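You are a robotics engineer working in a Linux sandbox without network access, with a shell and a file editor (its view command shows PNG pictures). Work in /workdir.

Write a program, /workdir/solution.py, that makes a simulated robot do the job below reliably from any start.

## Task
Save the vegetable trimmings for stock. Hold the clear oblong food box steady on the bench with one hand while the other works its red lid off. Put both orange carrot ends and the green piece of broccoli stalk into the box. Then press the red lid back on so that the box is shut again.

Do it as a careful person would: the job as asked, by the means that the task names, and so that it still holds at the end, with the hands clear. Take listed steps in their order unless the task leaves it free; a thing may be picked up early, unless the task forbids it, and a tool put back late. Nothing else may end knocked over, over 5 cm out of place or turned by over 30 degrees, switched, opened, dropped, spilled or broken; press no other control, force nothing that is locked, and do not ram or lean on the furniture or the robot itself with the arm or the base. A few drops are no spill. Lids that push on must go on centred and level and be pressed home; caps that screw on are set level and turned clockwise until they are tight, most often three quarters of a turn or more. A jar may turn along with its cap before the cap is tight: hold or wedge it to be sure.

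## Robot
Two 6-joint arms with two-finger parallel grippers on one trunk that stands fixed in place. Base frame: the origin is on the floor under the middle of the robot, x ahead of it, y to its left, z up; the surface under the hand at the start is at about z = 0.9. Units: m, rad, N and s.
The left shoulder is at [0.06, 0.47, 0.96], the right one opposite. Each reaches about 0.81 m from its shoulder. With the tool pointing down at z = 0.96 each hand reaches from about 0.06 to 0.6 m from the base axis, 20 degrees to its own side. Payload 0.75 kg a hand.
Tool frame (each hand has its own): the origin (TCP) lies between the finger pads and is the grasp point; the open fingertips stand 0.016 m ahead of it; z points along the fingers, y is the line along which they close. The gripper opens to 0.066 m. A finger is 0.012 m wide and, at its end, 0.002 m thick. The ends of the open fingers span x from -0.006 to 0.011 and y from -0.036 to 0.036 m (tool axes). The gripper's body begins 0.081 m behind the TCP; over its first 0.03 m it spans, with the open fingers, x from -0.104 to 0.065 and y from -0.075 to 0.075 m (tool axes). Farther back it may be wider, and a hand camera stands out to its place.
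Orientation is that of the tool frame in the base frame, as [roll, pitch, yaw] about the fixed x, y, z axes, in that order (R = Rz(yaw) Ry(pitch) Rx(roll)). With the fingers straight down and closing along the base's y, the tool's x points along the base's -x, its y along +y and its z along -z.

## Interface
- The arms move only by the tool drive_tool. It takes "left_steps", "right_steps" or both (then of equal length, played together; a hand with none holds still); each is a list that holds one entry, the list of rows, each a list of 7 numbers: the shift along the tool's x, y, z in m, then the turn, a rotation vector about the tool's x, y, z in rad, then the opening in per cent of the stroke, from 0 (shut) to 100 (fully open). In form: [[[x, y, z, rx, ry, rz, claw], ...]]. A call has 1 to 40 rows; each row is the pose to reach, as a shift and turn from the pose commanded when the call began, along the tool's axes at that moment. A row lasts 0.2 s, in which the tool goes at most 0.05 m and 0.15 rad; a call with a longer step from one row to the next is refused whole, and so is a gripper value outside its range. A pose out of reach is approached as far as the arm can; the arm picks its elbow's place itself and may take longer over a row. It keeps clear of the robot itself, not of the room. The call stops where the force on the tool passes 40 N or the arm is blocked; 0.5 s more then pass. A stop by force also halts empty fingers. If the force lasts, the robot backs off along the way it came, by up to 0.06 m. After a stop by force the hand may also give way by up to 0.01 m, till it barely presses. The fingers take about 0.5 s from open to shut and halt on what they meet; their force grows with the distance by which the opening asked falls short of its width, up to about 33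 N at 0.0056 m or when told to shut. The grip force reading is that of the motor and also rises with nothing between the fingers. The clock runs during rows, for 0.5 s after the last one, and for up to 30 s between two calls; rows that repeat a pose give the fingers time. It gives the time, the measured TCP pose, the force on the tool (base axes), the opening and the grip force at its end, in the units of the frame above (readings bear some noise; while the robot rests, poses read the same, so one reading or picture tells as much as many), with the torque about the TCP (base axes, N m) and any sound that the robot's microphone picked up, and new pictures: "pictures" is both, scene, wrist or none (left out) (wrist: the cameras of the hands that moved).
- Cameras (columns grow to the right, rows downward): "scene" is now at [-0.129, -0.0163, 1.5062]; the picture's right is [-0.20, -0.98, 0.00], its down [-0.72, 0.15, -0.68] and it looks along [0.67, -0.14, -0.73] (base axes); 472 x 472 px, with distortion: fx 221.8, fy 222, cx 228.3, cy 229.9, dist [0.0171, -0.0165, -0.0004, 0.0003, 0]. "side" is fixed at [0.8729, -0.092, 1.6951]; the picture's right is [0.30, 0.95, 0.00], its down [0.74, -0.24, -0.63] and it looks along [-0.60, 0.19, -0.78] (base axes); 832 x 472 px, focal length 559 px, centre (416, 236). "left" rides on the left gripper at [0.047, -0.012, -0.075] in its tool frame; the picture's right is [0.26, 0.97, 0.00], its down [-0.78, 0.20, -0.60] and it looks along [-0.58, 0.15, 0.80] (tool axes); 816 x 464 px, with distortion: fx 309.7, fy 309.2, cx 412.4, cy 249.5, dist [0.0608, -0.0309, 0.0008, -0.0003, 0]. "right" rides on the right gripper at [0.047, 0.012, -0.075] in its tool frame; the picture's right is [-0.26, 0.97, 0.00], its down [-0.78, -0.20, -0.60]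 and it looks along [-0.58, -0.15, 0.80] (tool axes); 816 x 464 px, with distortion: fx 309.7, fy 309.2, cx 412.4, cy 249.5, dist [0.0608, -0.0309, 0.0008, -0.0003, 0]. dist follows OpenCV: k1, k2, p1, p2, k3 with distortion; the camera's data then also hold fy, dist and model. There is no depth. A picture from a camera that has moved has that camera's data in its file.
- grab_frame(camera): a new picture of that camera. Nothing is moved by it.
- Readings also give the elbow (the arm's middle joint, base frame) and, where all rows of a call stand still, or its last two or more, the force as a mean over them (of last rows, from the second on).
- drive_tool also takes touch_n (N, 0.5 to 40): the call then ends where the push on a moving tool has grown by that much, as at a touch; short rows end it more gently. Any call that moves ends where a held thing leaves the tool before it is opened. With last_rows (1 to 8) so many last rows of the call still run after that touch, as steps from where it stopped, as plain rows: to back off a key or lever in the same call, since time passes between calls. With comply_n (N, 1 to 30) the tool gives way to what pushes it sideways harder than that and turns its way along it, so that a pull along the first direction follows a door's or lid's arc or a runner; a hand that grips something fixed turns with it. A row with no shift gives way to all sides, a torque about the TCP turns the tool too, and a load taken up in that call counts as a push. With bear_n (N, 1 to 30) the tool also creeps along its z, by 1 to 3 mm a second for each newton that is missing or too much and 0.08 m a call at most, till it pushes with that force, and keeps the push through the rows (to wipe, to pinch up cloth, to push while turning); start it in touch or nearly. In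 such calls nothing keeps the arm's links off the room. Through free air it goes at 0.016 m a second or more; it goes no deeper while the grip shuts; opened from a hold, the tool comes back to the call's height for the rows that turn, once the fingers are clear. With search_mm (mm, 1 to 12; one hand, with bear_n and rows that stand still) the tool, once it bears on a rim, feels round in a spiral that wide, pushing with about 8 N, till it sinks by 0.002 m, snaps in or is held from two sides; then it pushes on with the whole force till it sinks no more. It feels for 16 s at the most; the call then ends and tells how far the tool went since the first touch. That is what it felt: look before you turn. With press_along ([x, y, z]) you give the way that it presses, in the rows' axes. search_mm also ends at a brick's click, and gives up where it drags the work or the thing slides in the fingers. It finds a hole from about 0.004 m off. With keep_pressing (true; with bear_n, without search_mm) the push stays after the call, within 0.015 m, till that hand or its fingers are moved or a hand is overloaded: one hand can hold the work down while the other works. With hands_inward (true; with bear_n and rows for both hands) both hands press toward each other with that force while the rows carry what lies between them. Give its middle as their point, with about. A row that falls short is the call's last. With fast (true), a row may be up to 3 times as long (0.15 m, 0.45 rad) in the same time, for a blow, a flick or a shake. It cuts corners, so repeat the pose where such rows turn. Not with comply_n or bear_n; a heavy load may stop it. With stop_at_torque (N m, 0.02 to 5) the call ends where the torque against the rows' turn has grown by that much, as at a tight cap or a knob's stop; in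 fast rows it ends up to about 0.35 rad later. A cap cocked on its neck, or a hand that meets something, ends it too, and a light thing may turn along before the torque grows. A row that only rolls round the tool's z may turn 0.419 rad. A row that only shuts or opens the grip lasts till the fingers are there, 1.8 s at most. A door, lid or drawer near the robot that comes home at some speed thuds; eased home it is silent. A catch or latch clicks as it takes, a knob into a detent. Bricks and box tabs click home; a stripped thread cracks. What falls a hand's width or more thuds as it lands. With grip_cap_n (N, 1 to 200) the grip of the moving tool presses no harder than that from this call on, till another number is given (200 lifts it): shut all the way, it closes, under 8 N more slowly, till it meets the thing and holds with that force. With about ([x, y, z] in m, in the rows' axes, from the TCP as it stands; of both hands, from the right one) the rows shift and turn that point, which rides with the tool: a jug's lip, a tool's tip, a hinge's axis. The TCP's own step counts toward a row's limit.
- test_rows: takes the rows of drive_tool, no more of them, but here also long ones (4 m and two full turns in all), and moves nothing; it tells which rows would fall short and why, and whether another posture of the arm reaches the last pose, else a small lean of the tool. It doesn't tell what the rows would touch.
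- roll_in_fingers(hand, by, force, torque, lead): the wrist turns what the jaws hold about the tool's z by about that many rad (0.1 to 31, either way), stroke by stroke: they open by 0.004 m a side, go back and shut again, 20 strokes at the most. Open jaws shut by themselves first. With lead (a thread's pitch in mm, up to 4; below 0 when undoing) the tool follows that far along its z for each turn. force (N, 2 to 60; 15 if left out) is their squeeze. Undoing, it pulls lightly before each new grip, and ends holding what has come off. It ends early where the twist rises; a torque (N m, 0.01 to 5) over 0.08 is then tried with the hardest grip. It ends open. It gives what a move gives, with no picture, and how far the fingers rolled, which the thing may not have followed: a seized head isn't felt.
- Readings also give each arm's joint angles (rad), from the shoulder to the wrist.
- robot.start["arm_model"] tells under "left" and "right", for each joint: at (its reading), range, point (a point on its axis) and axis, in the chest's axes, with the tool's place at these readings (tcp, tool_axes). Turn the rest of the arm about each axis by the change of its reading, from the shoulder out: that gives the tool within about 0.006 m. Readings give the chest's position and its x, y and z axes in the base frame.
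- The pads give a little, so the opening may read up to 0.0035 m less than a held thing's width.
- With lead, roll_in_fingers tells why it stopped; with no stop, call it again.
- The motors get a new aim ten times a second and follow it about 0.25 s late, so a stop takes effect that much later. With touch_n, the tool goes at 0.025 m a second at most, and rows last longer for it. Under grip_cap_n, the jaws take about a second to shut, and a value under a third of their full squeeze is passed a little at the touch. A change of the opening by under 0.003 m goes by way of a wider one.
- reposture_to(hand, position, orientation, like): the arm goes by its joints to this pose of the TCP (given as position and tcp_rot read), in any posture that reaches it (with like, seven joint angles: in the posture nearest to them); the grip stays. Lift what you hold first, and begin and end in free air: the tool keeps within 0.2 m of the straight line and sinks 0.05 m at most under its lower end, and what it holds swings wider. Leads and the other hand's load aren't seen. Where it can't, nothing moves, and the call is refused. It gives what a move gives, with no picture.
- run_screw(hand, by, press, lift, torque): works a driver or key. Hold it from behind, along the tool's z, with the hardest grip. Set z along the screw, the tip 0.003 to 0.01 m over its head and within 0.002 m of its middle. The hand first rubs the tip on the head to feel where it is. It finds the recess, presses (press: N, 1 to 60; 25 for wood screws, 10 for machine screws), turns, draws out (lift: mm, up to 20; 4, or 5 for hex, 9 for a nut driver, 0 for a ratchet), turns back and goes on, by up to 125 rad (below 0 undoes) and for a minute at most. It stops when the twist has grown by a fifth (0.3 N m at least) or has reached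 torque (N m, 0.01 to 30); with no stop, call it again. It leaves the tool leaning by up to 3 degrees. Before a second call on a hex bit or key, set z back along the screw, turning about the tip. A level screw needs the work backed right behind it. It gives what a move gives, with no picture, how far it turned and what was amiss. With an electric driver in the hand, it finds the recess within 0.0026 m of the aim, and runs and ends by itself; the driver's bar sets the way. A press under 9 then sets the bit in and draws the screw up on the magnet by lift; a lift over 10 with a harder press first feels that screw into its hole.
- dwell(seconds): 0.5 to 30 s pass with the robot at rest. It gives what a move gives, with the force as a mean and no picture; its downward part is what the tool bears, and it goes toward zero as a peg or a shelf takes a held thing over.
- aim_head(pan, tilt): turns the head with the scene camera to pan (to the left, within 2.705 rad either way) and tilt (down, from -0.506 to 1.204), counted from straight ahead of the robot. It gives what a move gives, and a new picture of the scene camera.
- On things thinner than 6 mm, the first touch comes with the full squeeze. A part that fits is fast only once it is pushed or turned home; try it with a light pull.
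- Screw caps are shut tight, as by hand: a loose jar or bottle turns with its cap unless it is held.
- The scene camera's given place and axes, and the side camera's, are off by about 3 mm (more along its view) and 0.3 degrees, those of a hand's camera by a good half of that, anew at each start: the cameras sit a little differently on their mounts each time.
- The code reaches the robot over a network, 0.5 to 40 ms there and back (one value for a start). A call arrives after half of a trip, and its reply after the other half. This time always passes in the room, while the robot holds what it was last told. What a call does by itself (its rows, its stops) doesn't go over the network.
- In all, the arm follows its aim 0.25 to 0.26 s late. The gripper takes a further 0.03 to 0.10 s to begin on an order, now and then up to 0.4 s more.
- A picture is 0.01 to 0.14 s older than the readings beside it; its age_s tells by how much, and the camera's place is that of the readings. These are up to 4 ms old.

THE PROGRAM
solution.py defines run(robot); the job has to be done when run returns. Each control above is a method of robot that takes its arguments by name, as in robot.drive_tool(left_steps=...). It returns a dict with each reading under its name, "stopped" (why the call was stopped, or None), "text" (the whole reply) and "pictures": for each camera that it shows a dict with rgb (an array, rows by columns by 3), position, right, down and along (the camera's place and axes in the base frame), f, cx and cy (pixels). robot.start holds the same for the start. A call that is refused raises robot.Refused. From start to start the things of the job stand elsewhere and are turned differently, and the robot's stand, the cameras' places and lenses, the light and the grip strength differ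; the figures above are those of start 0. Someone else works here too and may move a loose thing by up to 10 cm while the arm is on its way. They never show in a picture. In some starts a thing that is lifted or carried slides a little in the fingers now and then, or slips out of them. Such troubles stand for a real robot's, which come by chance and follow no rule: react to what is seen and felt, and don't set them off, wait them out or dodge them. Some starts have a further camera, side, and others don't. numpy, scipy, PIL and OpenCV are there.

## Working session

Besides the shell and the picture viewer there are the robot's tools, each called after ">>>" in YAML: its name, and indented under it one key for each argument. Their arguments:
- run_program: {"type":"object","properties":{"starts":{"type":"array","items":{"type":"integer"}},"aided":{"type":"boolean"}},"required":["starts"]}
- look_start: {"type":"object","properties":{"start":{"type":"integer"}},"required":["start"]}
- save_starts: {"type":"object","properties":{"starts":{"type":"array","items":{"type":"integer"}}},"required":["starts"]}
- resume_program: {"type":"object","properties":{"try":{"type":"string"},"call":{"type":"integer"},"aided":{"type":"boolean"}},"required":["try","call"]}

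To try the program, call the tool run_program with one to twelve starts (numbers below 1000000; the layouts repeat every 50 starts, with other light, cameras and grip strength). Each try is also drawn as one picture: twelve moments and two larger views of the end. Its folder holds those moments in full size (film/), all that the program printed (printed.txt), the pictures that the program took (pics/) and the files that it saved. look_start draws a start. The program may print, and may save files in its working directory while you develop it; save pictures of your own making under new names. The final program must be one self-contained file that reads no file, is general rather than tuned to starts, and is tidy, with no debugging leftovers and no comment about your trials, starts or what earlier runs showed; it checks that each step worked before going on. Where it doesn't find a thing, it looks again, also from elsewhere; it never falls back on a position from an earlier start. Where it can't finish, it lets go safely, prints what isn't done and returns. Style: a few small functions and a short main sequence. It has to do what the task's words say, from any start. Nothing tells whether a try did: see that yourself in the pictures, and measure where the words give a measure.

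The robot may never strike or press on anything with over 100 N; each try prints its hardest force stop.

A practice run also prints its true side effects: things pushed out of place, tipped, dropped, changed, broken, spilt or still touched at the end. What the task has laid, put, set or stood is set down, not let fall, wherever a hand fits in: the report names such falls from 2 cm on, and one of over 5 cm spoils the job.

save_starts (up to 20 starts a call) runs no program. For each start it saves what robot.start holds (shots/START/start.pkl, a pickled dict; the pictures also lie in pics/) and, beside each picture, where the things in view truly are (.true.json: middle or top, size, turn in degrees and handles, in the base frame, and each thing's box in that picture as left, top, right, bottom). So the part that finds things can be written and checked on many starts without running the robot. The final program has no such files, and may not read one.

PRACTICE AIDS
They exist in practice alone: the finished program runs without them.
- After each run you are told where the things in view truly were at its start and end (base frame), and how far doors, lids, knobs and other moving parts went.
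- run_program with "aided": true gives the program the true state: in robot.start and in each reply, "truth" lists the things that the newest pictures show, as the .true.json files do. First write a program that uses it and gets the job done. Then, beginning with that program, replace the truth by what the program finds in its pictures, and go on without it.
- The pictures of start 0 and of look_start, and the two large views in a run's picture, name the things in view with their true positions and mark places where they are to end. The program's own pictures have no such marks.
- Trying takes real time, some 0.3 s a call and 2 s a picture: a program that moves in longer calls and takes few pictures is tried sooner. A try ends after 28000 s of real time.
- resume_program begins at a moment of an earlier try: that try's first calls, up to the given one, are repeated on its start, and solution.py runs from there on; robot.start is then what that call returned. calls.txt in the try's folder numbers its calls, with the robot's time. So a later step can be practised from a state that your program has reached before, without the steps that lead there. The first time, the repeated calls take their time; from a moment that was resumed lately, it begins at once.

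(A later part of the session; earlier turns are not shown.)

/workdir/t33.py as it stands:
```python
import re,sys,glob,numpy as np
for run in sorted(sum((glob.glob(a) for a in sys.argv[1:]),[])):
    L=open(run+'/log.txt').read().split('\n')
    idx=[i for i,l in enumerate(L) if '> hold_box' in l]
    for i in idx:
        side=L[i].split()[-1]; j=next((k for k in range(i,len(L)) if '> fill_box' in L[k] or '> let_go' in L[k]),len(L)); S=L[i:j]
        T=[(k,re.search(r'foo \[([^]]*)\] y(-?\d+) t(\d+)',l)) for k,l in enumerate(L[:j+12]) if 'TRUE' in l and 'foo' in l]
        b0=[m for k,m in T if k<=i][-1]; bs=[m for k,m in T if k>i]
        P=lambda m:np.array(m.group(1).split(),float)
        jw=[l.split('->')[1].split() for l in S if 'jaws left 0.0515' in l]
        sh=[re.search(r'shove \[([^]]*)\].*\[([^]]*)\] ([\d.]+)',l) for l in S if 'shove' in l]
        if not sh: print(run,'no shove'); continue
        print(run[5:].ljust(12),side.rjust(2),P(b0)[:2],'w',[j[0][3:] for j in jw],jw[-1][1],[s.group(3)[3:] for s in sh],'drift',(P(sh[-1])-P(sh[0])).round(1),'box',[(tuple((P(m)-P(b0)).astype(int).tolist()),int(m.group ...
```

>>> run_program:
  starts: [201,207,208,209,211,213,221,228,230,232,234,203]
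  aided: true

```text
start 201: the program ran to its end; ended at 270 s after 178 calls; force stops 0; side effects: none; picture: runs/045_start201/film.png
truly, at the start (base frame, m): food box middle [0.31, -0.2, 0.93], turned -90.0 degrees; carrot end middle [0.437, -0.19, 0.908], turned 178.0 degrees; broccoli stalk middle [0.283, -0.029, 0.909], turned 50.0 degrees; carrot end middle [0.371, 0.084, 0.908], turned 56.0 degrees; lid middle [0.31, -0.2, 0.959], turned -90.0 degrees; worn scouring pad middle [0.55, 0.45, 0.905]; coffee mug middle [0.53, -0.49, 0.947], turned 110.0 degrees; sponge middle [0.535, 0.24, 0.916]
truly, at the end (base frame, m): food box middle [0.318, -0.21, 0.93], turned -89.0 degrees; carrot end middle [0.311, -0.174, 0.912], turned 134.0 degrees; broccoli stalk middle [0.314, -0.208, 0.913], turned 1.0 degrees; carrot end middle [0.306, -0.246, 0.912], turned -4.0 degrees; lid middle [0.318, -0.21, 0.959], turned -89.0 degrees; coffee mug middle [0.53, -0.49, 0.947], turned 110.0 degrees; worn scouring pad middle [0.55, 0.45, 0.905]; saucepan lid middle [0.682, -0.51, 1.015], turned 115.0 degrees; sponge middle [0.535, 0.24, 0.916]; saucepan middle [0.647, -0.435, 0.949], turned 115.0 degrees
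truly, parts that move: dial turns from 0 (shut) to 355 (open) degrees: 0 at the start, 0 to 0 on the way, 0 at the end; top drawer slides from 0 (shut) to 420 (open) mm: 0 at the start, 0 to 0 on the way, 0 at the end; left cupboard door turns from 0 (shut) to 95 (open) degrees: 0 at the start, 0 to 0 on the way, 0 at the end; middle drawer slides from 0 (shut) to 420 (open) mm: 0 at the start, 0 to 0 on the way, 0 at the end
The trimmings are in the box and the box is shut.

start 207: the program ran to its end; ended at 345 s after 217 calls; force stops 0; side effects: none; picture: runs/045_start207/film.png
truly, at the start (base frame, m): food box middle [0.36, -0.174, 0.93], turned -90.0 degrees; carrot end middle [0.39, -0.024, 0.908], turned -112.0 degrees; broccoli stalk middle [0.476, 0.1, 0.909], turned -82.0 degrees; carrot end middle [0.486, 0.025, 0.908], turned 159.0 degrees; lid middle [0.36, -0.174, 0.959], turned -90.0 degrees; worn scouring pad middle [0.6, 0.45, 0.905]; sponge middle [0.585, 0.266, 0.916]
truly, at the end (base frame, m): food box middle [0.368, -0.186, 0.93], turned -90.0 degrees; carrot end middle [0.359, -0.145, 0.912], turned -132.0 degrees; broccoli stalk middle [0.357, -0.19, 0.913], turned -91.0 degrees; carrot end middle [0.35, -0.229, 0.912], turned 105.0 degrees; lid middle [0.368, -0.186, 0.959], turned -90.0 degrees; coffee mug middle [0.58, -0.464, 0.947], turned 110.0 degrees; worn scouring pad middle [0.6, 0.45, 0.905]; sponge middle [0.585, 0.266, 0.916]
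truly, parts that move: dial turns from 0 (shut) to 355 (open) degrees: 0 at the start, 0 to 0 on the way, 0 at the end; top drawer slides from 0 (shut) to 420 (open) mm: 0 at the start, 0 to 0 on the way, 0 at the end; middle drawer slides from 0 (shut) to 420 (open) mm: 0 at the start, 0 to 0 on the way, 0 at the end; left cupboard door turns from 0 (shut) to 95 (open) degrees: 0 at the start, 0 to 0 on the way, 0 at the end
The trimmings are in the box and the box is shut.

start 208: the program ran to its end; ended at 309 s after 199 calls; force stops 0; side effects: none; picture: runs/045_start208/film.png
truly, at the start (base frame, m): food box middle [0.36, -0.15, 0.93], turned -90.0 degrees; carrot end middle [0.486, -0.149, 0.908], turned 33.0 degrees; broccoli stalk middle [0.492, -0.034, 0.909], turned 172.0 degrees; carrot end middle [0.459, 0.053, 0.908], turned 52.0 degrees; lid middle [0.36, -0.15, 0.959], turned -90.0 degrees; coffee mug middle [0.58, -0.44, 0.947], turned 110.0 degrees; worn scouring pad middle [0.6, 0.5, 0.905]; sponge middle [0.585, 0.29, 0.916]
truly, at the end (base frame, m): food box middle [0.366, -0.161, 0.93], turned -88.0 degrees; carrot end middle [0.358, -0.121, 0.912], turned 7.0 degrees; broccoli stalk middle [0.358, -0.162, 0.913], turned 94.0 degrees; carrot end middle [0.354, -0.204, 0.912], turned -13.0 degrees; coffee mug middle [0.58, -0.44, 0.947], turned 110.0 degrees; lid middle [0.366, -0.161, 0.959], turned -88.0 degrees; worn scouring pad middle [0.6, 0.5, 0.905]; sponge middle [0.585, 0.29, 0.916]
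truly, parts that move: dial turns from 0 (shut) to 355 (open) degrees: 0 at the start, 0 to 0 on the way, 0 at the end; top drawer slides from 0 (shut) to 420 (open) mm: 0 at the start, 0 to 0 on the way, 0 at the end; left cupboard door turns from 0 (shut) to 95 (open) degrees: 0 at the start, 0 to 0 on the way, 0 at the end; middle drawer slides from 0 (shut) to 420 (open) mm: 0 at the start, 0 to 0 on the way, 0 at the end
fill_box: a move was stopped in row 8 (right hand): the held thing left the tool; the commanded pose is now the measured one
The trimmings are in the box and the box is shut.

start 209: the program ran to its end; ended at 335 s after 215 calls; force stops 0; side effects: none; picture: runs/045_start209/film.png
truly, at the start (base frame, m): food box middle [0.31, -0.191, 0.93], turned -90.0 degrees; carrot end middle [0.379, -0.023, 0.908], turned -155.0 degrees; broccoli stalk middle [0.382, 0.077, 0.909], turned 66.0 degrees; carrot end middle [0.324, -0.006, 0.908], turned -117.0 degrees; lid middle [0.31, -0.191, 0.959], turned -90.0 degrees; worn scouring pad middle [0.55, 0.45, 0.905]; sponge middle [0.535, 0.249, 0.916]; coffee mug middle [0.53, -0.481, 0.947], turned 110.0 degrees
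truly, at the end (base frame, m): food box middle [0.319, -0.204, 0.93], turned -89.0 degrees; carrot end middle [0.307, -0.24, 0.912], turned 142.0 degrees; broccoli stalk middle [0.308, -0.205, 0.913], turned 0.0 degrees; carrot end middle [0.317, -0.168, 0.912], turned 25.0 degrees; coffee mug middle [0.53, -0.481, 0.947], turned 110.0 degrees; lid middle [0.319, -0.204, 0.959], turned -90.0 degrees; worn scouring pad middle [0.55, 0.45, 0.905]; sponge middle [0.535, 0.249, 0.916]; saucepan lid middle [0.682, -0.502, 1.015], turned 115.0 degrees; saucepan middle [0.647, -0.427, 0.949], turned 115.0 degrees
truly, parts that move: dial turns from 0 (shut) to 355 (open) degrees: 0 at the start, 0 to 0 on the way, 0 at the end; top drawer slides from 0 (shut) to 420 (open) mm: 0 at the start, 0 to 0 on the way, 0 at the end; middle drawer slides from 0 (shut) to 420 (open) mm: 0 at the start, 0 to 0 on the way, 0 at the end; left cupboard door turns from 0 (shut) to 95 (open) degrees: 0 at the start, 0 to 0 on the way, 0 at the end
The trimmings are in the box and the box is shut.

start 211: the program ran to its end; ended at 278 s after 177 calls; force stops 0; side effects: none; picture: runs/045_start211/film.png
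truly, at the start (base frame, m): food box middle [0.36, -0.215, 0.93], turned -90.0 degrees; carrot end middle [0.463, -0.25, 0.908], turned -173.0 degrees; broccoli stalk middle [0.458, -0.077, 0.909], turned -46.0 degrees; carrot end middle [0.428, 0.044, 0.908], turned 41.0 degrees; lid middle [0.36, -0.215, 0.959], turned -90.0 degrees; worn scouring pad middle [0.6, 0.45, 0.905]; coffee mug middle [0.58, -0.505, 0.947], turned 110.0 degrees; sponge middle [0.585, 0.225, 0.916]
truly, at the end (base frame, m): food box middle [0.368, -0.23, 0.93], turned -90.0 degrees; carrot end middle [0.363, -0.183, 0.912], turned 171.0 degrees; broccoli stalk middle [0.363, -0.228, 0.913], turned -90.0 degrees; carrot end middle [0.367, -0.268, 0.912], turned 178.0 degrees; lid middle [0.368, -0.23, 0.959], turned -90.0 degrees; coffee mug middle [0.58, -0.505, 0.947], turned 110.0 degrees; worn scouring pad middle [0.6, 0.45, 0.905]
truly, parts that move: dial turns from 0 (shut) to 355 (open) degrees: 0 at the start, 0 to 0 on the way, 0 at the end; top drawer slides from 0 (shut) to 420 (open) mm: 0 at the start, 0 to 0 on the way, 0 at the end; left cupboard door turns from 0 (shut) to 95 (open) degrees: 0 at the start, 0 to 0 on the way, 0 at the end; middle drawer slides from 0 (shut) to 420 (open) mm: 0 at the start, 0 to 0 on the way, 0 at the end
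The trimmings are in the box and the box is shut.

start 213: the program ran to its end; ended at 291 s after 190 calls; force stops 0; side effects: none; picture: runs/045_start213/film.png
truly, at the start (base frame, m): food box middle [0.31, -0.256, 0.93], turned -90.0 degrees; carrot end middle [0.435, -0.289, 0.908], turned -86.0 degrees; broccoli stalk middle [0.28, -0.046, 0.909], turned -113.0 degrees; carrot end middle [0.35, 0.008, 0.908], turned -163.0 degrees; coffee mug middle [0.53, -0.546, 0.947], turned 110.0 degrees; lid middle [0.31, -0.256, 0.959], turned -90.0 degrees; saucepan lid middle [0.682, -0.566, 1.015], turned 115.0 degrees; worn scouring pad middle [0.55, 0.4, 0.905]; saucepan middle [0.647, -0.491, 0.949], turned 115.0 degrees; plastic tumbler middle [0.715, -0.376, 0.946], turned -90.0 degrees; sponge middle [0.535, 0.184, 0.916]
truly, at the end (base frame, m): food box middle [0.324, -0.268, 0.93], turned -91.0 degrees; carrot end middle [0.321, -0.23, 0.912], turned -116.0 degrees; broccoli stalk middle [0.316, -0.267, 0.913], turned 179.0 degrees; carrot end middle [0.32, -0.303, 0.912], turned -58.0 degrees; lid middle [0.324, -0.268, 0.959], turned -92.0 degrees; coffee mug middle [0.53, -0.546, 0.947], turned 110.0 degrees; worn scouring pad middle [0.55, 0.4, 0.905]; saucepan lid middle [0.682, -0.566, 1.015], turned 115.0 degrees
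truly, parts that move: dial turns from 0 (shut) to 355 (open) degrees: 0 at the start, 0 to 0 on the way, 0 at the end; top drawer slides from 0 (shut) to 420 (open) mm: 0 at the start, 0 to 0 on the way, 0 at the end; left cupboard door turns from 0 (shut) to 95 (open) degrees: 0 at the start, 0 to 0 on the way, 0 at the end; middle drawer slides from 0 (shut) to 420 (open) mm: 0 at the start, 0 to 0 on the way, 0 at the end
open_box: the broccoli stalk is not where it was
The trimmings are in the box and the box is shut.

start 221: the program ran to its end; ended at 311 s after 200 calls; force stops 0; side effects: none; picture: runs/045_start221/film.png
truly, at the start (base frame, m): food box middle [0.31, -0.129, 0.93], turned -90.0 degrees; carrot end middle [0.414, -0.161, 0.908], turned 22.0 degrees; broccoli stalk middle [0.419, 0.132, 0.909], turned 45.0 degrees; carrot end middle [0.354, 0.111, 0.908], turned 27.0 degrees; lid middle [0.31, -0.129, 0.959], turned -90.0 degrees; worn scouring pad middle [0.55, 0.5, 0.905]; sponge middle [0.535, 0.311, 0.916]; coffee mug middle [0.53, -0.419, 0.947], turned 110.0 degrees
truly, at the end (base frame, m): food box middle [0.32, -0.139, 0.93], turned -87.0 degrees; carrot end middle [0.315, -0.094, 0.912], turned 6.0 degrees; broccoli stalk middle [0.303, -0.14, 0.913], turned -86.0 degrees; carrot end middle [0.306, -0.179, 0.912], turned -34.0 degrees; coffee mug middle [0.53, -0.419, 0.947], turned 110.0 degrees; worn scouring pad middle [0.55, 0.5, 0.905]; lid middle [0.32, -0.139, 0.959], turned -87.0 degrees; sponge middle [0.535, 0.311, 0.916]; saucepan lid middle [0.682, -0.439, 1.015], turned 115.0 degrees
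truly, parts that move: dial turns from 0 (shut) to 355 (open) degrees: 0 at the start, 0 to 0 on the way, 0 at the end; top drawer slides from 0 (shut) to 420 (open) mm: 0 at the start, 0 to 0 on the way, 0 at the end; left cupboard door turns from 0 (shut) to 95 (open) degrees: 0 at the start, 0 to 0 on the way, 0 at the end; middle drawer slides from 0 (shut) to 420 (open) mm: 0 at the start, 0 to 0 on the way, 0 at the end
The trimmings are in the box and the box is shut.

start 228: the program ran to its end; ended at 323 s after 210 calls; force stops 0; side effects: none; picture: runs/045_start228/film.png
truly, at the start (base frame, m): food box middle [0.31, -0.197, 0.93], turned -90.0 degrees; carrot end middle [0.357, -0.053, 0.908], turned 108.0 degrees; broccoli stalk middle [0.252, -0.051, 0.909], turned 27.0 degrees; carrot end middle [0.32, 0.036, 0.908], turned -31.0 degrees; lid middle [0.31, -0.197, 0.959], turned -90.0 degrees; worn scouring pad middle [0.55, 0.45, 0.905]; sponge middle [0.535, 0.243, 0.916]; coffee mug middle [0.53, -0.487, 0.947], turned 110.0 degrees
truly, at the end (base frame, m): food box middle [0.318, -0.21, 0.93], turned -89.0 degrees; carrot end middle [0.31, -0.172, 0.912], turned 63.0 degrees; broccoli stalk middle [0.314, -0.211, 0.913], turned 0.0 degrees; carrot end middle [0.314, -0.245, 0.912], turned -86.0 degrees; lid middle [0.318, -0.21, 0.959], turned -89.0 degrees; coffee mug middle [0.53, -0.487, 0.947], turned 110.0 degrees; worn scouring pad middle [0.55, 0.45, 0.905]; sponge middle [0.535, 0.243, 0.916]; saucepan lid middle [0.682, -0.507, 1.015], turned 115.0 degrees; saucepan middle [0.647, -0.432, 0.949], turned 115.0 degrees
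truly, parts that move: dial turns from 0 (shut) to 355 (open) degrees: 0 at the start, 0 to 0 on the way, 0 at the end; top drawer slides from 0 (shut) to 420 (open) mm: 0 at the start, 0 to 0 on the way, 0 at the end; left cupboard door turns from 0 (shut) to 95 (open) degrees: 0 at the start, 0 to 0 on the way, 0 at the end
fill_box: the carrot end is not where it was
The trimmings are in the box and the box is shut.

start 230: the program ran to its end; ended at 286 s after 162 calls; force stops 0; side effects: none; picture: runs/045_start230/film.png
truly, at the start (base frame, m): food box middle [0.31, -0.186, 0.93], turned -90.0 degrees; carrot end middle [0.406, -0.059, 0.908], turned 127.0 degrees; broccoli stalk middle [0.273, 0.072, 0.909], turned 71.0 degrees; carrot end middle [0.402, 0.057, 0.908], turned -48.0 degrees; lid middle [0.31, -0.186, 0.959], turned -90.0 degrees; worn scouring pad middle [0.55, 0.45, 0.905]; sponge middle [0.535, 0.254, 0.916]; coffee mug middle [0.53, -0.476, 0.947], turned 110.0 degrees
truly, at the end (base frame, m): food box middle [0.356, -0.13, 0.93], turned -89.0 degrees; carrot end middle [0.406, -0.059, 0.908], turned 127.0 degrees; broccoli stalk middle [0.351, -0.163, 0.913], turned 0.0 degrees; carrot end middle [0.343, -0.093, 0.912], turned -88.0 degrees; lid middle [0.323, -0.429, 0.918], turned -89.0 degrees; coffee mug middle [0.53, -0.476, 0.947], turned 110.0 degrees; worn scouring pad middle [0.55, 0.45, 0.905]; sponge middle [0.535, 0.254, 0.916]; saucepan lid middle [0.682, -0.497, 1.015], turned 115.0 degrees; saucepan middle [0.647, -0.422, 0.949], turned 115.0 degrees
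truly, parts that move: dial turns from 0 (shut) to 355 (open) degrees: 0 at the start, 0 to 0 on the way, 0 at the end; top drawer slides from 0 (shut) to 420 (open) mm: 0 at the start, 0 to 0 on the way, 0 at the end; left cupboard door turns from 0 (shut) to 95 (open) degrees: 0 at the start, 0 to 0 on the way, 0 at the end; middle drawer slides from 0 (shut) to 420 (open) mm: 0 at the start, 0 to 0 on the way, 0 at the end
fill_box: the carrot end is not where it was
fill_box: no trimming can be laid aside
fill_box: no trimming can be laid aside
fill_box: no trimming can be laid aside
fill_box: no trimming can be laid aside
fill_box: no trimming can be laid aside
fill_box: no trimming can be laid aside
fill_box: no trimming can be laid aside
Not done: put the trimmings in, press the lid on

start 232: the program ran to its end; ended at 339 s after 211 calls; force stops 0; side effects: none; picture: runs/045_start232/film.png
truly, at the start (base frame, m): food box middle [0.31, -0.175, 0.93], turned -90.0 degrees; carrot end middle [0.494, -0.122, 0.908], turned 102.0 degrees; broccoli stalk middle [0.259, 0.054, 0.909], turned -124.0 degrees; carrot end middle [0.309, -0.019, 0.908], turned -49.0 degrees; lid middle [0.31, -0.175, 0.959], turned -90.0 degrees; worn scouring pad middle [0.55, 0.45, 0.905]; coffee mug middle [0.53, -0.465, 0.947], turned 110.0 degrees; sponge middle [0.535, 0.265, 0.916]
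truly, at the end (base frame, m): food box middle [0.317, -0.187, 0.93], turned -89.0 degrees; carrot end middle [0.311, -0.149, 0.912], turned 60.0 degrees; broccoli stalk middle [0.323, -0.186, 0.913], turned 1.0 degrees; carrot end middle [0.309, -0.222, 0.912], turned -65.0 degrees; coffee mug middle [0.53, -0.465, 0.947], turned 110.0 degrees; lid middle [0.317, -0.187, 0.959], turned -89.0 degrees; worn scouring pad middle [0.55, 0.45, 0.905]; sponge middle [0.535, 0.265, 0.916]; saucepan lid middle [0.682, -0.486, 1.015], turned 115.0 degrees; saucepan middle [0.647, -0.411, 0.949], turned 115.0 degrees
truly, parts that move: dial turns from 0 (shut) to 355 (open) degrees: 0 at the start, 0 to 0 on the way, 0 at the end; top drawer slides from 0 (shut) to 420 (open) mm: 0 at the start, 0 to 0 on the way, 0 at the end; middle drawer slides from 0 (shut) to 420 (open) mm: 0 at the start, 0 to 0 on the way, 0 at the end; left cupboard door turns from 0 (shut) to 95 (open) degrees: 0 at the start, 0 to 0 on the way, 0 at the end
fill_box: the broccoli stalk is not where it was
The trimmings are in the box and the box is shut.

start 234: the program ran to its end; ended at 266 s after 178 calls; force stops 0; side effects: none; picture: runs/045_start234/film.png
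truly, at the start (base frame, m): food box middle [0.36, -0.195, 0.93], turned -90.0 degrees; carrot end middle [0.467, -0.157, 0.908], turned -99.0 degrees; broccoli stalk middle [0.401, 0.064, 0.909], turned -51.0 degrees; carrot end middle [0.458, -0.03, 0.908], turned 45.0 degrees; lid middle [0.36, -0.195, 0.959], turned -90.0 degrees; worn scouring pad middle [0.6, 0.45, 0.905]; sponge middle [0.585, 0.245, 0.916]
truly, at the end (base frame, m): food box middle [0.367, -0.211, 0.93], turned -92.0 degrees; carrot end middle [0.361, -0.168, 0.912], turned -133.0 degrees; broccoli stalk middle [0.356, -0.209, 0.913], turned -90.0 degrees; carrot end middle [0.359, -0.25, 0.912], turned -3.0 degrees; lid middle [0.367, -0.211, 0.959], turned -92.0 degrees; coffee mug middle [0.58, -0.485, 0.947], turned 110.0 degrees; worn scouring pad middle [0.6, 0.45, 0.905]; sponge middle [0.585, 0.245, 0.916]
truly, parts that move: dial turns from 0 (shut) to 355 (open) degrees: 0 at the start, 0 to 0 on the way, 0 at the end; top drawer slides from 0 (shut) to 420 (open) mm: 0 at the start, 0 to 0 on the way, 0 at the end; left cupboard door turns from 0 (shut) to 95 (open) degrees: 0 at the start, 0 to 0 on the way, 0 at the end; middle drawer slides from 0 (shut) to 420 (open) mm: 0 at the start, 0 to 0 on the way, 0 at the end
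The trimmings are in the box and the box is shut.

start 203: the program ran to its end; ended at 387 s after 236 calls; force stops 0; side effects: none; picture: runs/045_start203/film.png
truly, at the start (base frame, m): food box middle [0.31, -0.129, 0.93], turned -90.0 degrees; carrot end middle [0.347, 0.041, 0.908], turned -99.0 degrees; broccoli stalk middle [0.371, 0.127, 0.909], turned 137.0 degrees; carrot end middle [0.456, 0.108, 0.908], turned 74.0 degrees; lid middle [0.31, -0.129, 0.959], turned -90.0 degrees; dirty plate middle [0.625, 0.091, 0.912], turned -90.0 degrees; sponge middle [0.535, 0.311, 0.916]
truly, at the end (base frame, m): food box middle [0.32, -0.137, 0.93], turned -89.0 degrees; carrot end middle [0.305, -0.092, 0.912], turned -159.0 degrees; broccoli stalk middle [0.324, -0.137, 0.913], turned -88.0 degrees; carrot end middle [0.309, -0.18, 0.912], turned 9.0 degrees; coffee mug middle [0.53, -0.419, 0.947], turned 110.0 degrees; worn scouring pad middle [0.55, 0.45, 0.905]; lid middle [0.32, -0.137, 0.959], turned -89.0 degrees; sponge middle [0.535, 0.311, 0.916]; saucepan lid middle [0.682, -0.439, 1.015], turned 115.0 degrees; saucepan middle [0.647, -0.364, 0.949], turned 115.0 degrees
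truly, parts that move: dial turns from 0 (shut) to 355 (open) degrees: 0 at the start, 0 to 0 on the way, 0 at the end; top drawer slides from 0 (shut) to 420 (open) mm: 0 at the start, 0 to 0 on the way, 0 at the end; middle drawer slides from 0 (shut) to 420 (open) mm: 0 at the start, 0 to 0 on the way, 0 at the end; left cupboard door turns from 0 (shut) to 95 (open) degrees: 0 at the start, 0 to 0 on the way, 0 at the end
The trimmings are in the box and the box is shut.
```

View /workdir/runs/045_start230/film.png

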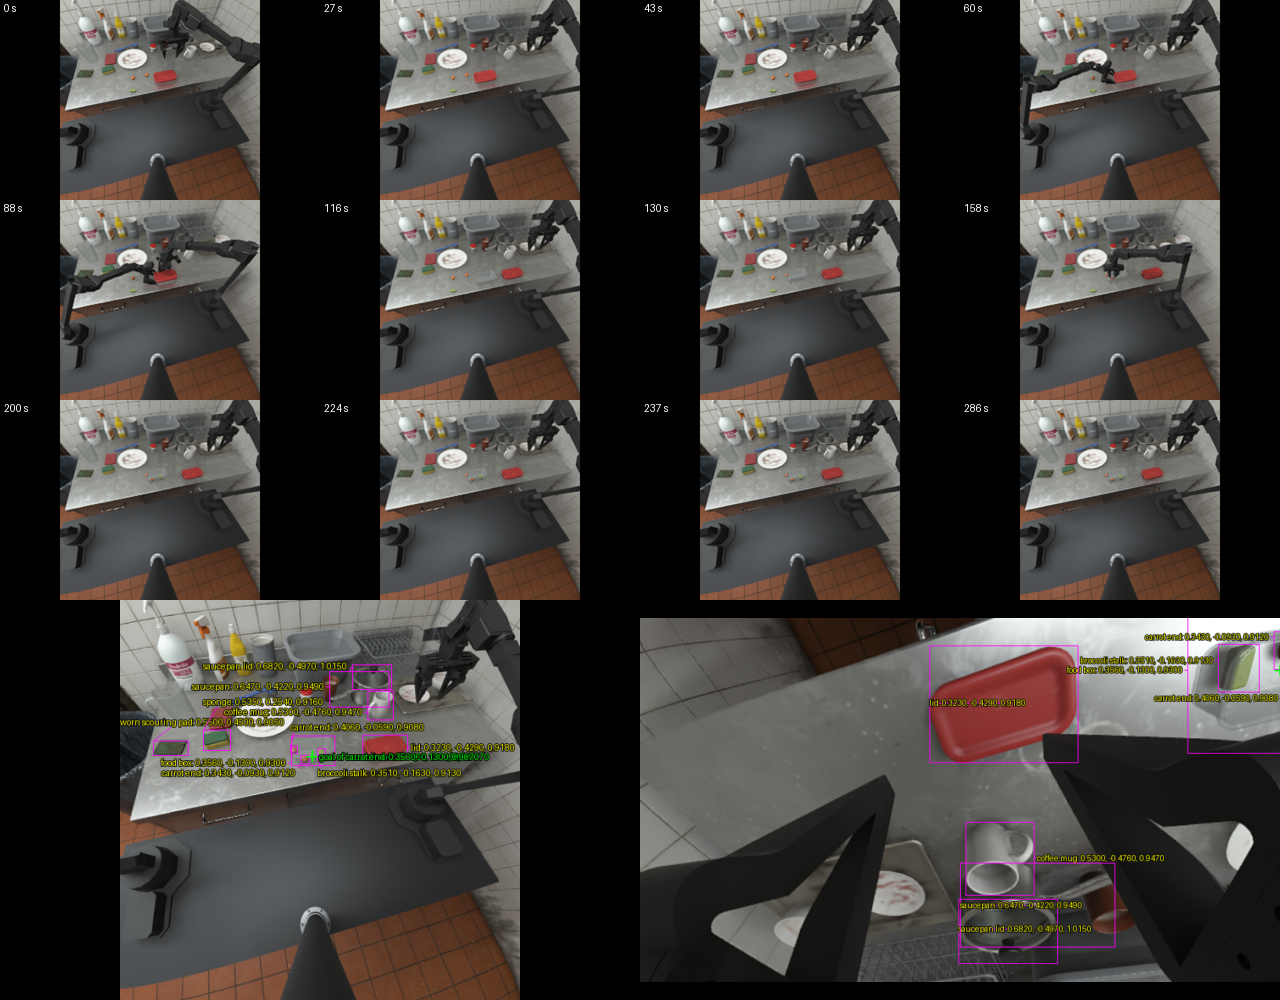

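```bash
cd /workdir; awk '/> fill_box/{p=1} p' runs/045_start230/log.txt | grep -v " go \| look \|jaws" | head -70 | cut -c1-230; python3 t33.py 'runs/045*'; cat t34.py
```

```text
> fill_box 
  > take_stock 
       [69] TRUE foo [ 311 -191  930] y-89 t0 | car [406 -59 908] y127 t0 | bro [273  72 909] y71 t0 | car [402  57 908] y-48 t0 | lid [ 323 -429  918] y-89 t0
    = fit_box [ 310.2 -196.4  900.1] y-88.1 t0.5 
    = trimmings_in  
    = trimmings_in car [409.2 -62.2 900.1] y0.0 t0.0, bro [273.9  69.  899.9] y-109.8 t0.0, car [404.2  54.6 900. ] y-0.0 t0.0 
  = take_stock in[] out[car [409.2 -62.2 900.1] y0.0 t0.0, bro [273.9  69.  899.9] y-109.8 t0.0, car [404.2  54.6 900. ] y-0.0 t0.0] 
  > put_in_box , in[] out[car [409.2 -62.2 900.1] y0.0 t0.0, bro [273.9  69.  899.9] y-109.8 t0.0, car [404.2  54.6 900. ] y-0.0 t0.0], car [409.2 -62.2 900.1] y0.0 t0.0, [0.4 0.4 4. ] y-135.0 t6.0
    > pick right, car [409.2 -62.2 900.1] y0.0 t0.0, [0.4 0.4 4. ] y-135.0 t6.0
         [74] TRUE foo [ 356 -130  930] y-89 t0 | car [406 -59 908] y127 t0 | bro [273  72 909] y71 t0 | car [402  57 908] y-48 t0 | lid [ 323 -429  918] y-89 t0
      !! TROUBLE the carrot end is not where it was
> let_go 
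> fill_box 
  > take_stock 
    = fit_box [ 355.6 -134.9  899.5] y-88.4 t0.3 
    = fit_box [ 355.4 -134.3  900.8] y-87.8 t0.2 
    = trimmings_in car [403.9  58.  899.8] y0.0 t0.0 
    = trimmings_in car [409.3 -60.  899.9] y-0.0 t0.0, car [403.7  54.  900. ] y-0.0 t0.0, bro [273.8  69.  899.9] y-109.8 t0.0 
  = take_stock in[] out[car [409.3 -60.  899.9] y-0.0 t0.0, car [403.7  54.  900. ] y-0.0 t0.0, bro [273.8  69.  899.9] y-109.8 t0.0] 
  > put_in_box , in[] out[car [409.3 -60.  899.9] y-0.0 t0.0, car [403.7  54.  900. ] y-0.0 t0.0, bro [273.8  69.  899.9] y-109.8 t0.0], car [403.7  54.  900. ] y-0.0 t0.0, [1.9 1.9 4.7] y-135.0 t30.0
    > pick right, car [403.7  54.  900. ] y-0.0 t0.0, [1.9 1.9 4.7] y-135.0 t30.0
         [86] TRUE foo [ 356 -130  930] y-89 t0 | car [406 -59 908] y127 t0 | bro [273  72 909] y71 t0 | car [402  57 908] y-48 t0
      = see_trimming car [405.4  54.9 900.4] y-0.0 t0.0 
      = see_trimming car [404.5  53.7 902.6] y-0.0 t0.0 
       [93] TRUE foo [ 356 -130  930] y-89 t0 | car [406 -59 908] y127 t0 | bro [273  72 909] y71 t0 | car [ 335 -130 1019] y-91 t28 | lid [ 323 -429  918] y-89 t0
    = fit_box [ 354.8 -133.9  900.8] y-87.7 t0.5 
    = plan_drop [353.3 -97.9 918.2] y-177.7 t12.0 
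  > take_stock 
       [101] TRUE foo [ 356 -130  930] y-89 t0 | car [406 -59 908] y127 t0 | bro [273  72 909] y71 t0 | car [343 -93 912] y-88 t0 | lid [ 323 -429  918] y-89 t0
    = fit_box [ 356.1 -134.3  900.5] y-87.7 t0.2 
    = trimmings_in car [346.6 -96.2 901.4] y-0.0 t0.0 
    = trimmings_in car [409.4 -60.3 900. ] y-0.0 t0.0, bro [273.9  69.  899.9] y-109.7 t0.0 
  = take_stock in[car [346.6 -96.2 901.4] y-0.0 t0.0] out[car [409.4 -60.3 900. ] y-0.0 t0.0, bro [273.9  69.  899.9] y-109.7 t0.0] 
  > put_in_box , in[car [346.6 -96.2 901.4] y-0.0 t0.0] out[car [409.4 -60.3 900. ] y-0.0 t0.0, bro [273.9  69.  899.9] y-109.7 t0.0], bro [273.9  69.  899.9] y-109.7 t0.0, [-1.7  0.   4.3] y-0.0 t18.0
    > pick right, bro [273.9  69.  899.9] y-109.7 t0.0, [-1.7  0.   4.3] y-0.0 t18.0
         [106] TRUE foo [ 356 -130  930] y-89 t0 | car [406 -59 908] y127 t0 | bro [273  72 909] y71 t0 | car [343 -93 912] y-88 t0
      = see_trimming bro [275.8  71.  894.4] y-108.5 t0.0 
      = see_trimming bro [275.   69.  899.5] y-108.9 t0.0 
       [113] TRUE foo [ 356 -130  930] y-89 t0 | car [406 -59 908] y127 t0 | bro [ 333 -129 1022] y2 t17 | car [343 -93 912] y-88 t0 | lid [ 323 -429  918] y-89 t0
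    = fit_box [ 355.5 -134.2  901.3] y-87.8 t0.3 
    = plan_drop [ 356.9 -170.1  914.5] y-175.3 t16.9 
  > take_stock 
       [121] TRUE foo [ 356 -130  930] y-89 t0 | car [406 -59 908] y127 t0 | bro [ 351 -163  913] y0 t0 | car [343 -93 912] y-88 t0 | lid [ 323 -429  918] y-89 t0
    = fit_box [ 355.4 -134.   900.9] y-88.0 t0.2 
    = trimmings_in bro [ 354.7 -169.5  899.8] y-178.6 t0.0, car [346.1 -96.  901. ] y0.0 t0.0 
    = trimmings_in car [409.5 -60.1 899.9] y-0.0 t0.0 
  = take_stock in[bro [ 354.7 -169.5  899.8] y-178.6 t0.0, car [346.1 -96.  901. ] y0.0 t0.0] out[car [409.5 -60.1 899.9] y-0.0 t0.0] 
  > move_aside , in[bro [ 354.7 -169.5  899.8] y-178.6 t0.0, car [346.1 -96.  901. ] y0.0 t0.0] out[car [409.5 -60.1 899.9] y-0.0 t0.0], car [409.5 -60.1 899.9] y-0.0 t0.0
    !! TROUBLE no trimming can be laid aside
> let_go 
> fill_box 
  > take_stock 
    = fit_box [ 355.7 -134.7  900.5] y-88.0 t0.2 
    = trimmings_in bro [ 355.  -170.1  900. ] y-178.7 t0.0, car [346.7 -96.5 900. ] y-0.0 t0.0 
    = trimmings_in bro [ 359.7 -169.   899.9] y-2.0 t0.0, car [409.5 -60.1 900. ] y-0.0 t0.0 
  = take_stock in[bro [ 355.  -170.1  900. ] y-178.7 t0.0, car [346.7 -96.5 900. ] y-0.0 t0.0] out[car [409.5 -60.1 900. ] y-0.0 t0.0] 
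  > move_aside , in[bro [ 355.  -170.1  900. ] y-178.7 t0.0, car [346.7 -96.5 900. ] y-0.0 t0.0] out[car [409.5 -60.1 900. ] y-0.0 t0.0], car [409.5 -60.1 900. ] y-0.0 t0.0
    !! TROUBLE no trimming can be laid aside
> let_go 
> fill_box 
  > take_stock 
    = fit_box [ 355.7 -134.5  900.7] y-87.9 t0.4 
    = trimmings_in bro [ 355.2 -169.9  900. ] y-178.6 t0.0, car [346.9 -96.2 900. ] y0.0 t0.0 
    = trimmings_in bro [ 359.7 -169.   899.9] y-2.0 t0.0, car [409.3 -60.2 900. ] y-0.0 t0.0 
  = take_stock in[bro [ 355.2 -169.9  900. ] y-178.6 t0.0, car [346.9 -96.2 900. ] y0.0 t0.0] out[car [409.3 -60.2 900. ] y-0.0 t0.0] 
  > move_aside , in[bro [ 355.2 -169.9  900. ] y-178.6 t0.0, car [346.9 -96.2 900. ] y0.0 t0.0] out[car [409.3 -60.2 900. ] y-0.0 t0.0], car [409.3 -60.2 900. ] y-0.0 t0.0
    !! TROUBLE no trimming can be laid aside
> let_go 
> fill_box 
  > take_stock 
045_start201 -1 [ 310. -200.] w ['655', '648'] 11.4 ['644', '644', '644', '644', '644'] drift [1.1 0.9 3.2] box [((-1, -3, 0), 1), ((-1, -5, 0), 1)] 
045_start203 -1 [ 310. -129.] w ['655', '65'] 13.4 ['644', '644', '644', '644', '644'] drift [0.1 0.9 2.2] box [((0, -5, 0), 0), ((0, -6, 0), 1)] 
045_start207  1 [ 360. -174.] w ['645', '64'] 11.8 ['637', '637', '635', '634', '63'] drift [0.8 0.7 4.6] box [((1, -3, 0), 0), ((1, -6, 0), -1)] 
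045_start208 -1 [ 360. -150.] w ['653', '649'] 11.7 ['646', '646', '646', '646', '646', '646'] drift [1.5 2.3 3.8] box [((-1, -5, 0), 1), ((0, -6, 0), 1)] 
045_start209 -1 [ 310. -191.] w ['656', '65'] 12.1 ['64', '64', '64', '64', '64', '638'] drift [-0.2  1.6  4.3] box [((0, -5, 0), 0), ((0, -6, 0), 1)] 
045_start211  1 [ 360. -215.] w ['655', '644'] 13.2 ['637', '637', '633', '626'] drift [-0.3 -0.5  1.7] box [((0, -5, 0), -1), ((1, -7, 0), -1)] 
045_start213  1 [ 310. -256.] w ['658', '65'] 11.4 ['65', '65', '65', '65', '65'] drift [-0.3  0.7  2.9] box [((5, -4, 0), -2), ((6, -4, 0), -2)] 
045_start221 -1 [ 310. -129.] w ['655', '648'] 11.6 ['648', '648', '648', '648', '648', '648'] drift [1.7 2.5 3.9] box [((-1, -4, 0), 1), ((0, -5, 0), 2)] 
045_start228 -1 [ 310. -197.] w ['654', '648'] 11.8 ['639', '639', '639', '639', '639', '639'] drift [0.8 1.8 4.4] box [((-1, -4, 0), 1), ((-1, -6, 0), 1)] 
045_start230 -1 [ 310. -186.] w ['656', '65'] 11.4 ['64', '64', '64', '64', '64', '64'] drift [0.  1.2 3.4] box [((0, -4, 0), 0), ((46, 56, 0), 1)] 
045_start232 -1 [ 310. -175.] w ['655', '65'] 11.2 ['642', '642', '642', '642', '642', '64'] drift [-0.1  1.5  3.7] box [((-2, -3, 0), 1), ((-1, -5, 0), 1)] 
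045_start234  1 [ 360. -195.] w ['656', '648'] 12.6 ['645', '645', '643', '643', '64'] drift [-0.1 -0.2  2.7] box [((0, -5, 0), -1), ((0, -7, 0), -1)] 
exec(open('/workdir/dev/mock.py').read())
from multiprocessing import Pool
def job(seed):
    r=np.random.default_rng(seed); s=seed%35
    def veg(V):
        i=r.integers(3)
        for _ in range(200):
            a=r.uniform(0,6.283); P=V[i][1].moved(r.uniform(0.05,0.1)*np.array([np.cos(a),np.sin(a),0]))
            W.held={}; W.shut=True; keep=W.veg; W.veg=[v for j,v in enumerate(V) if j!=i]
            ok=fixed_room(P@V[i][0].points).min()>0.012; W.veg=keep
            if ok: V[i][1]=P; break
        W.note='%s->%s'%(V[i][0].name[0],(V[i][1].p[:2]).round(3))
    o=trial(s,veg=veg); return o+' '+W.note+' box %s'%W.origin.p[:2]
with Pool(2) as p:
    for l in p.imap(job,range(int(sys.argv[1]),int(sys.argv[2]))): print(l,flush=True)
```

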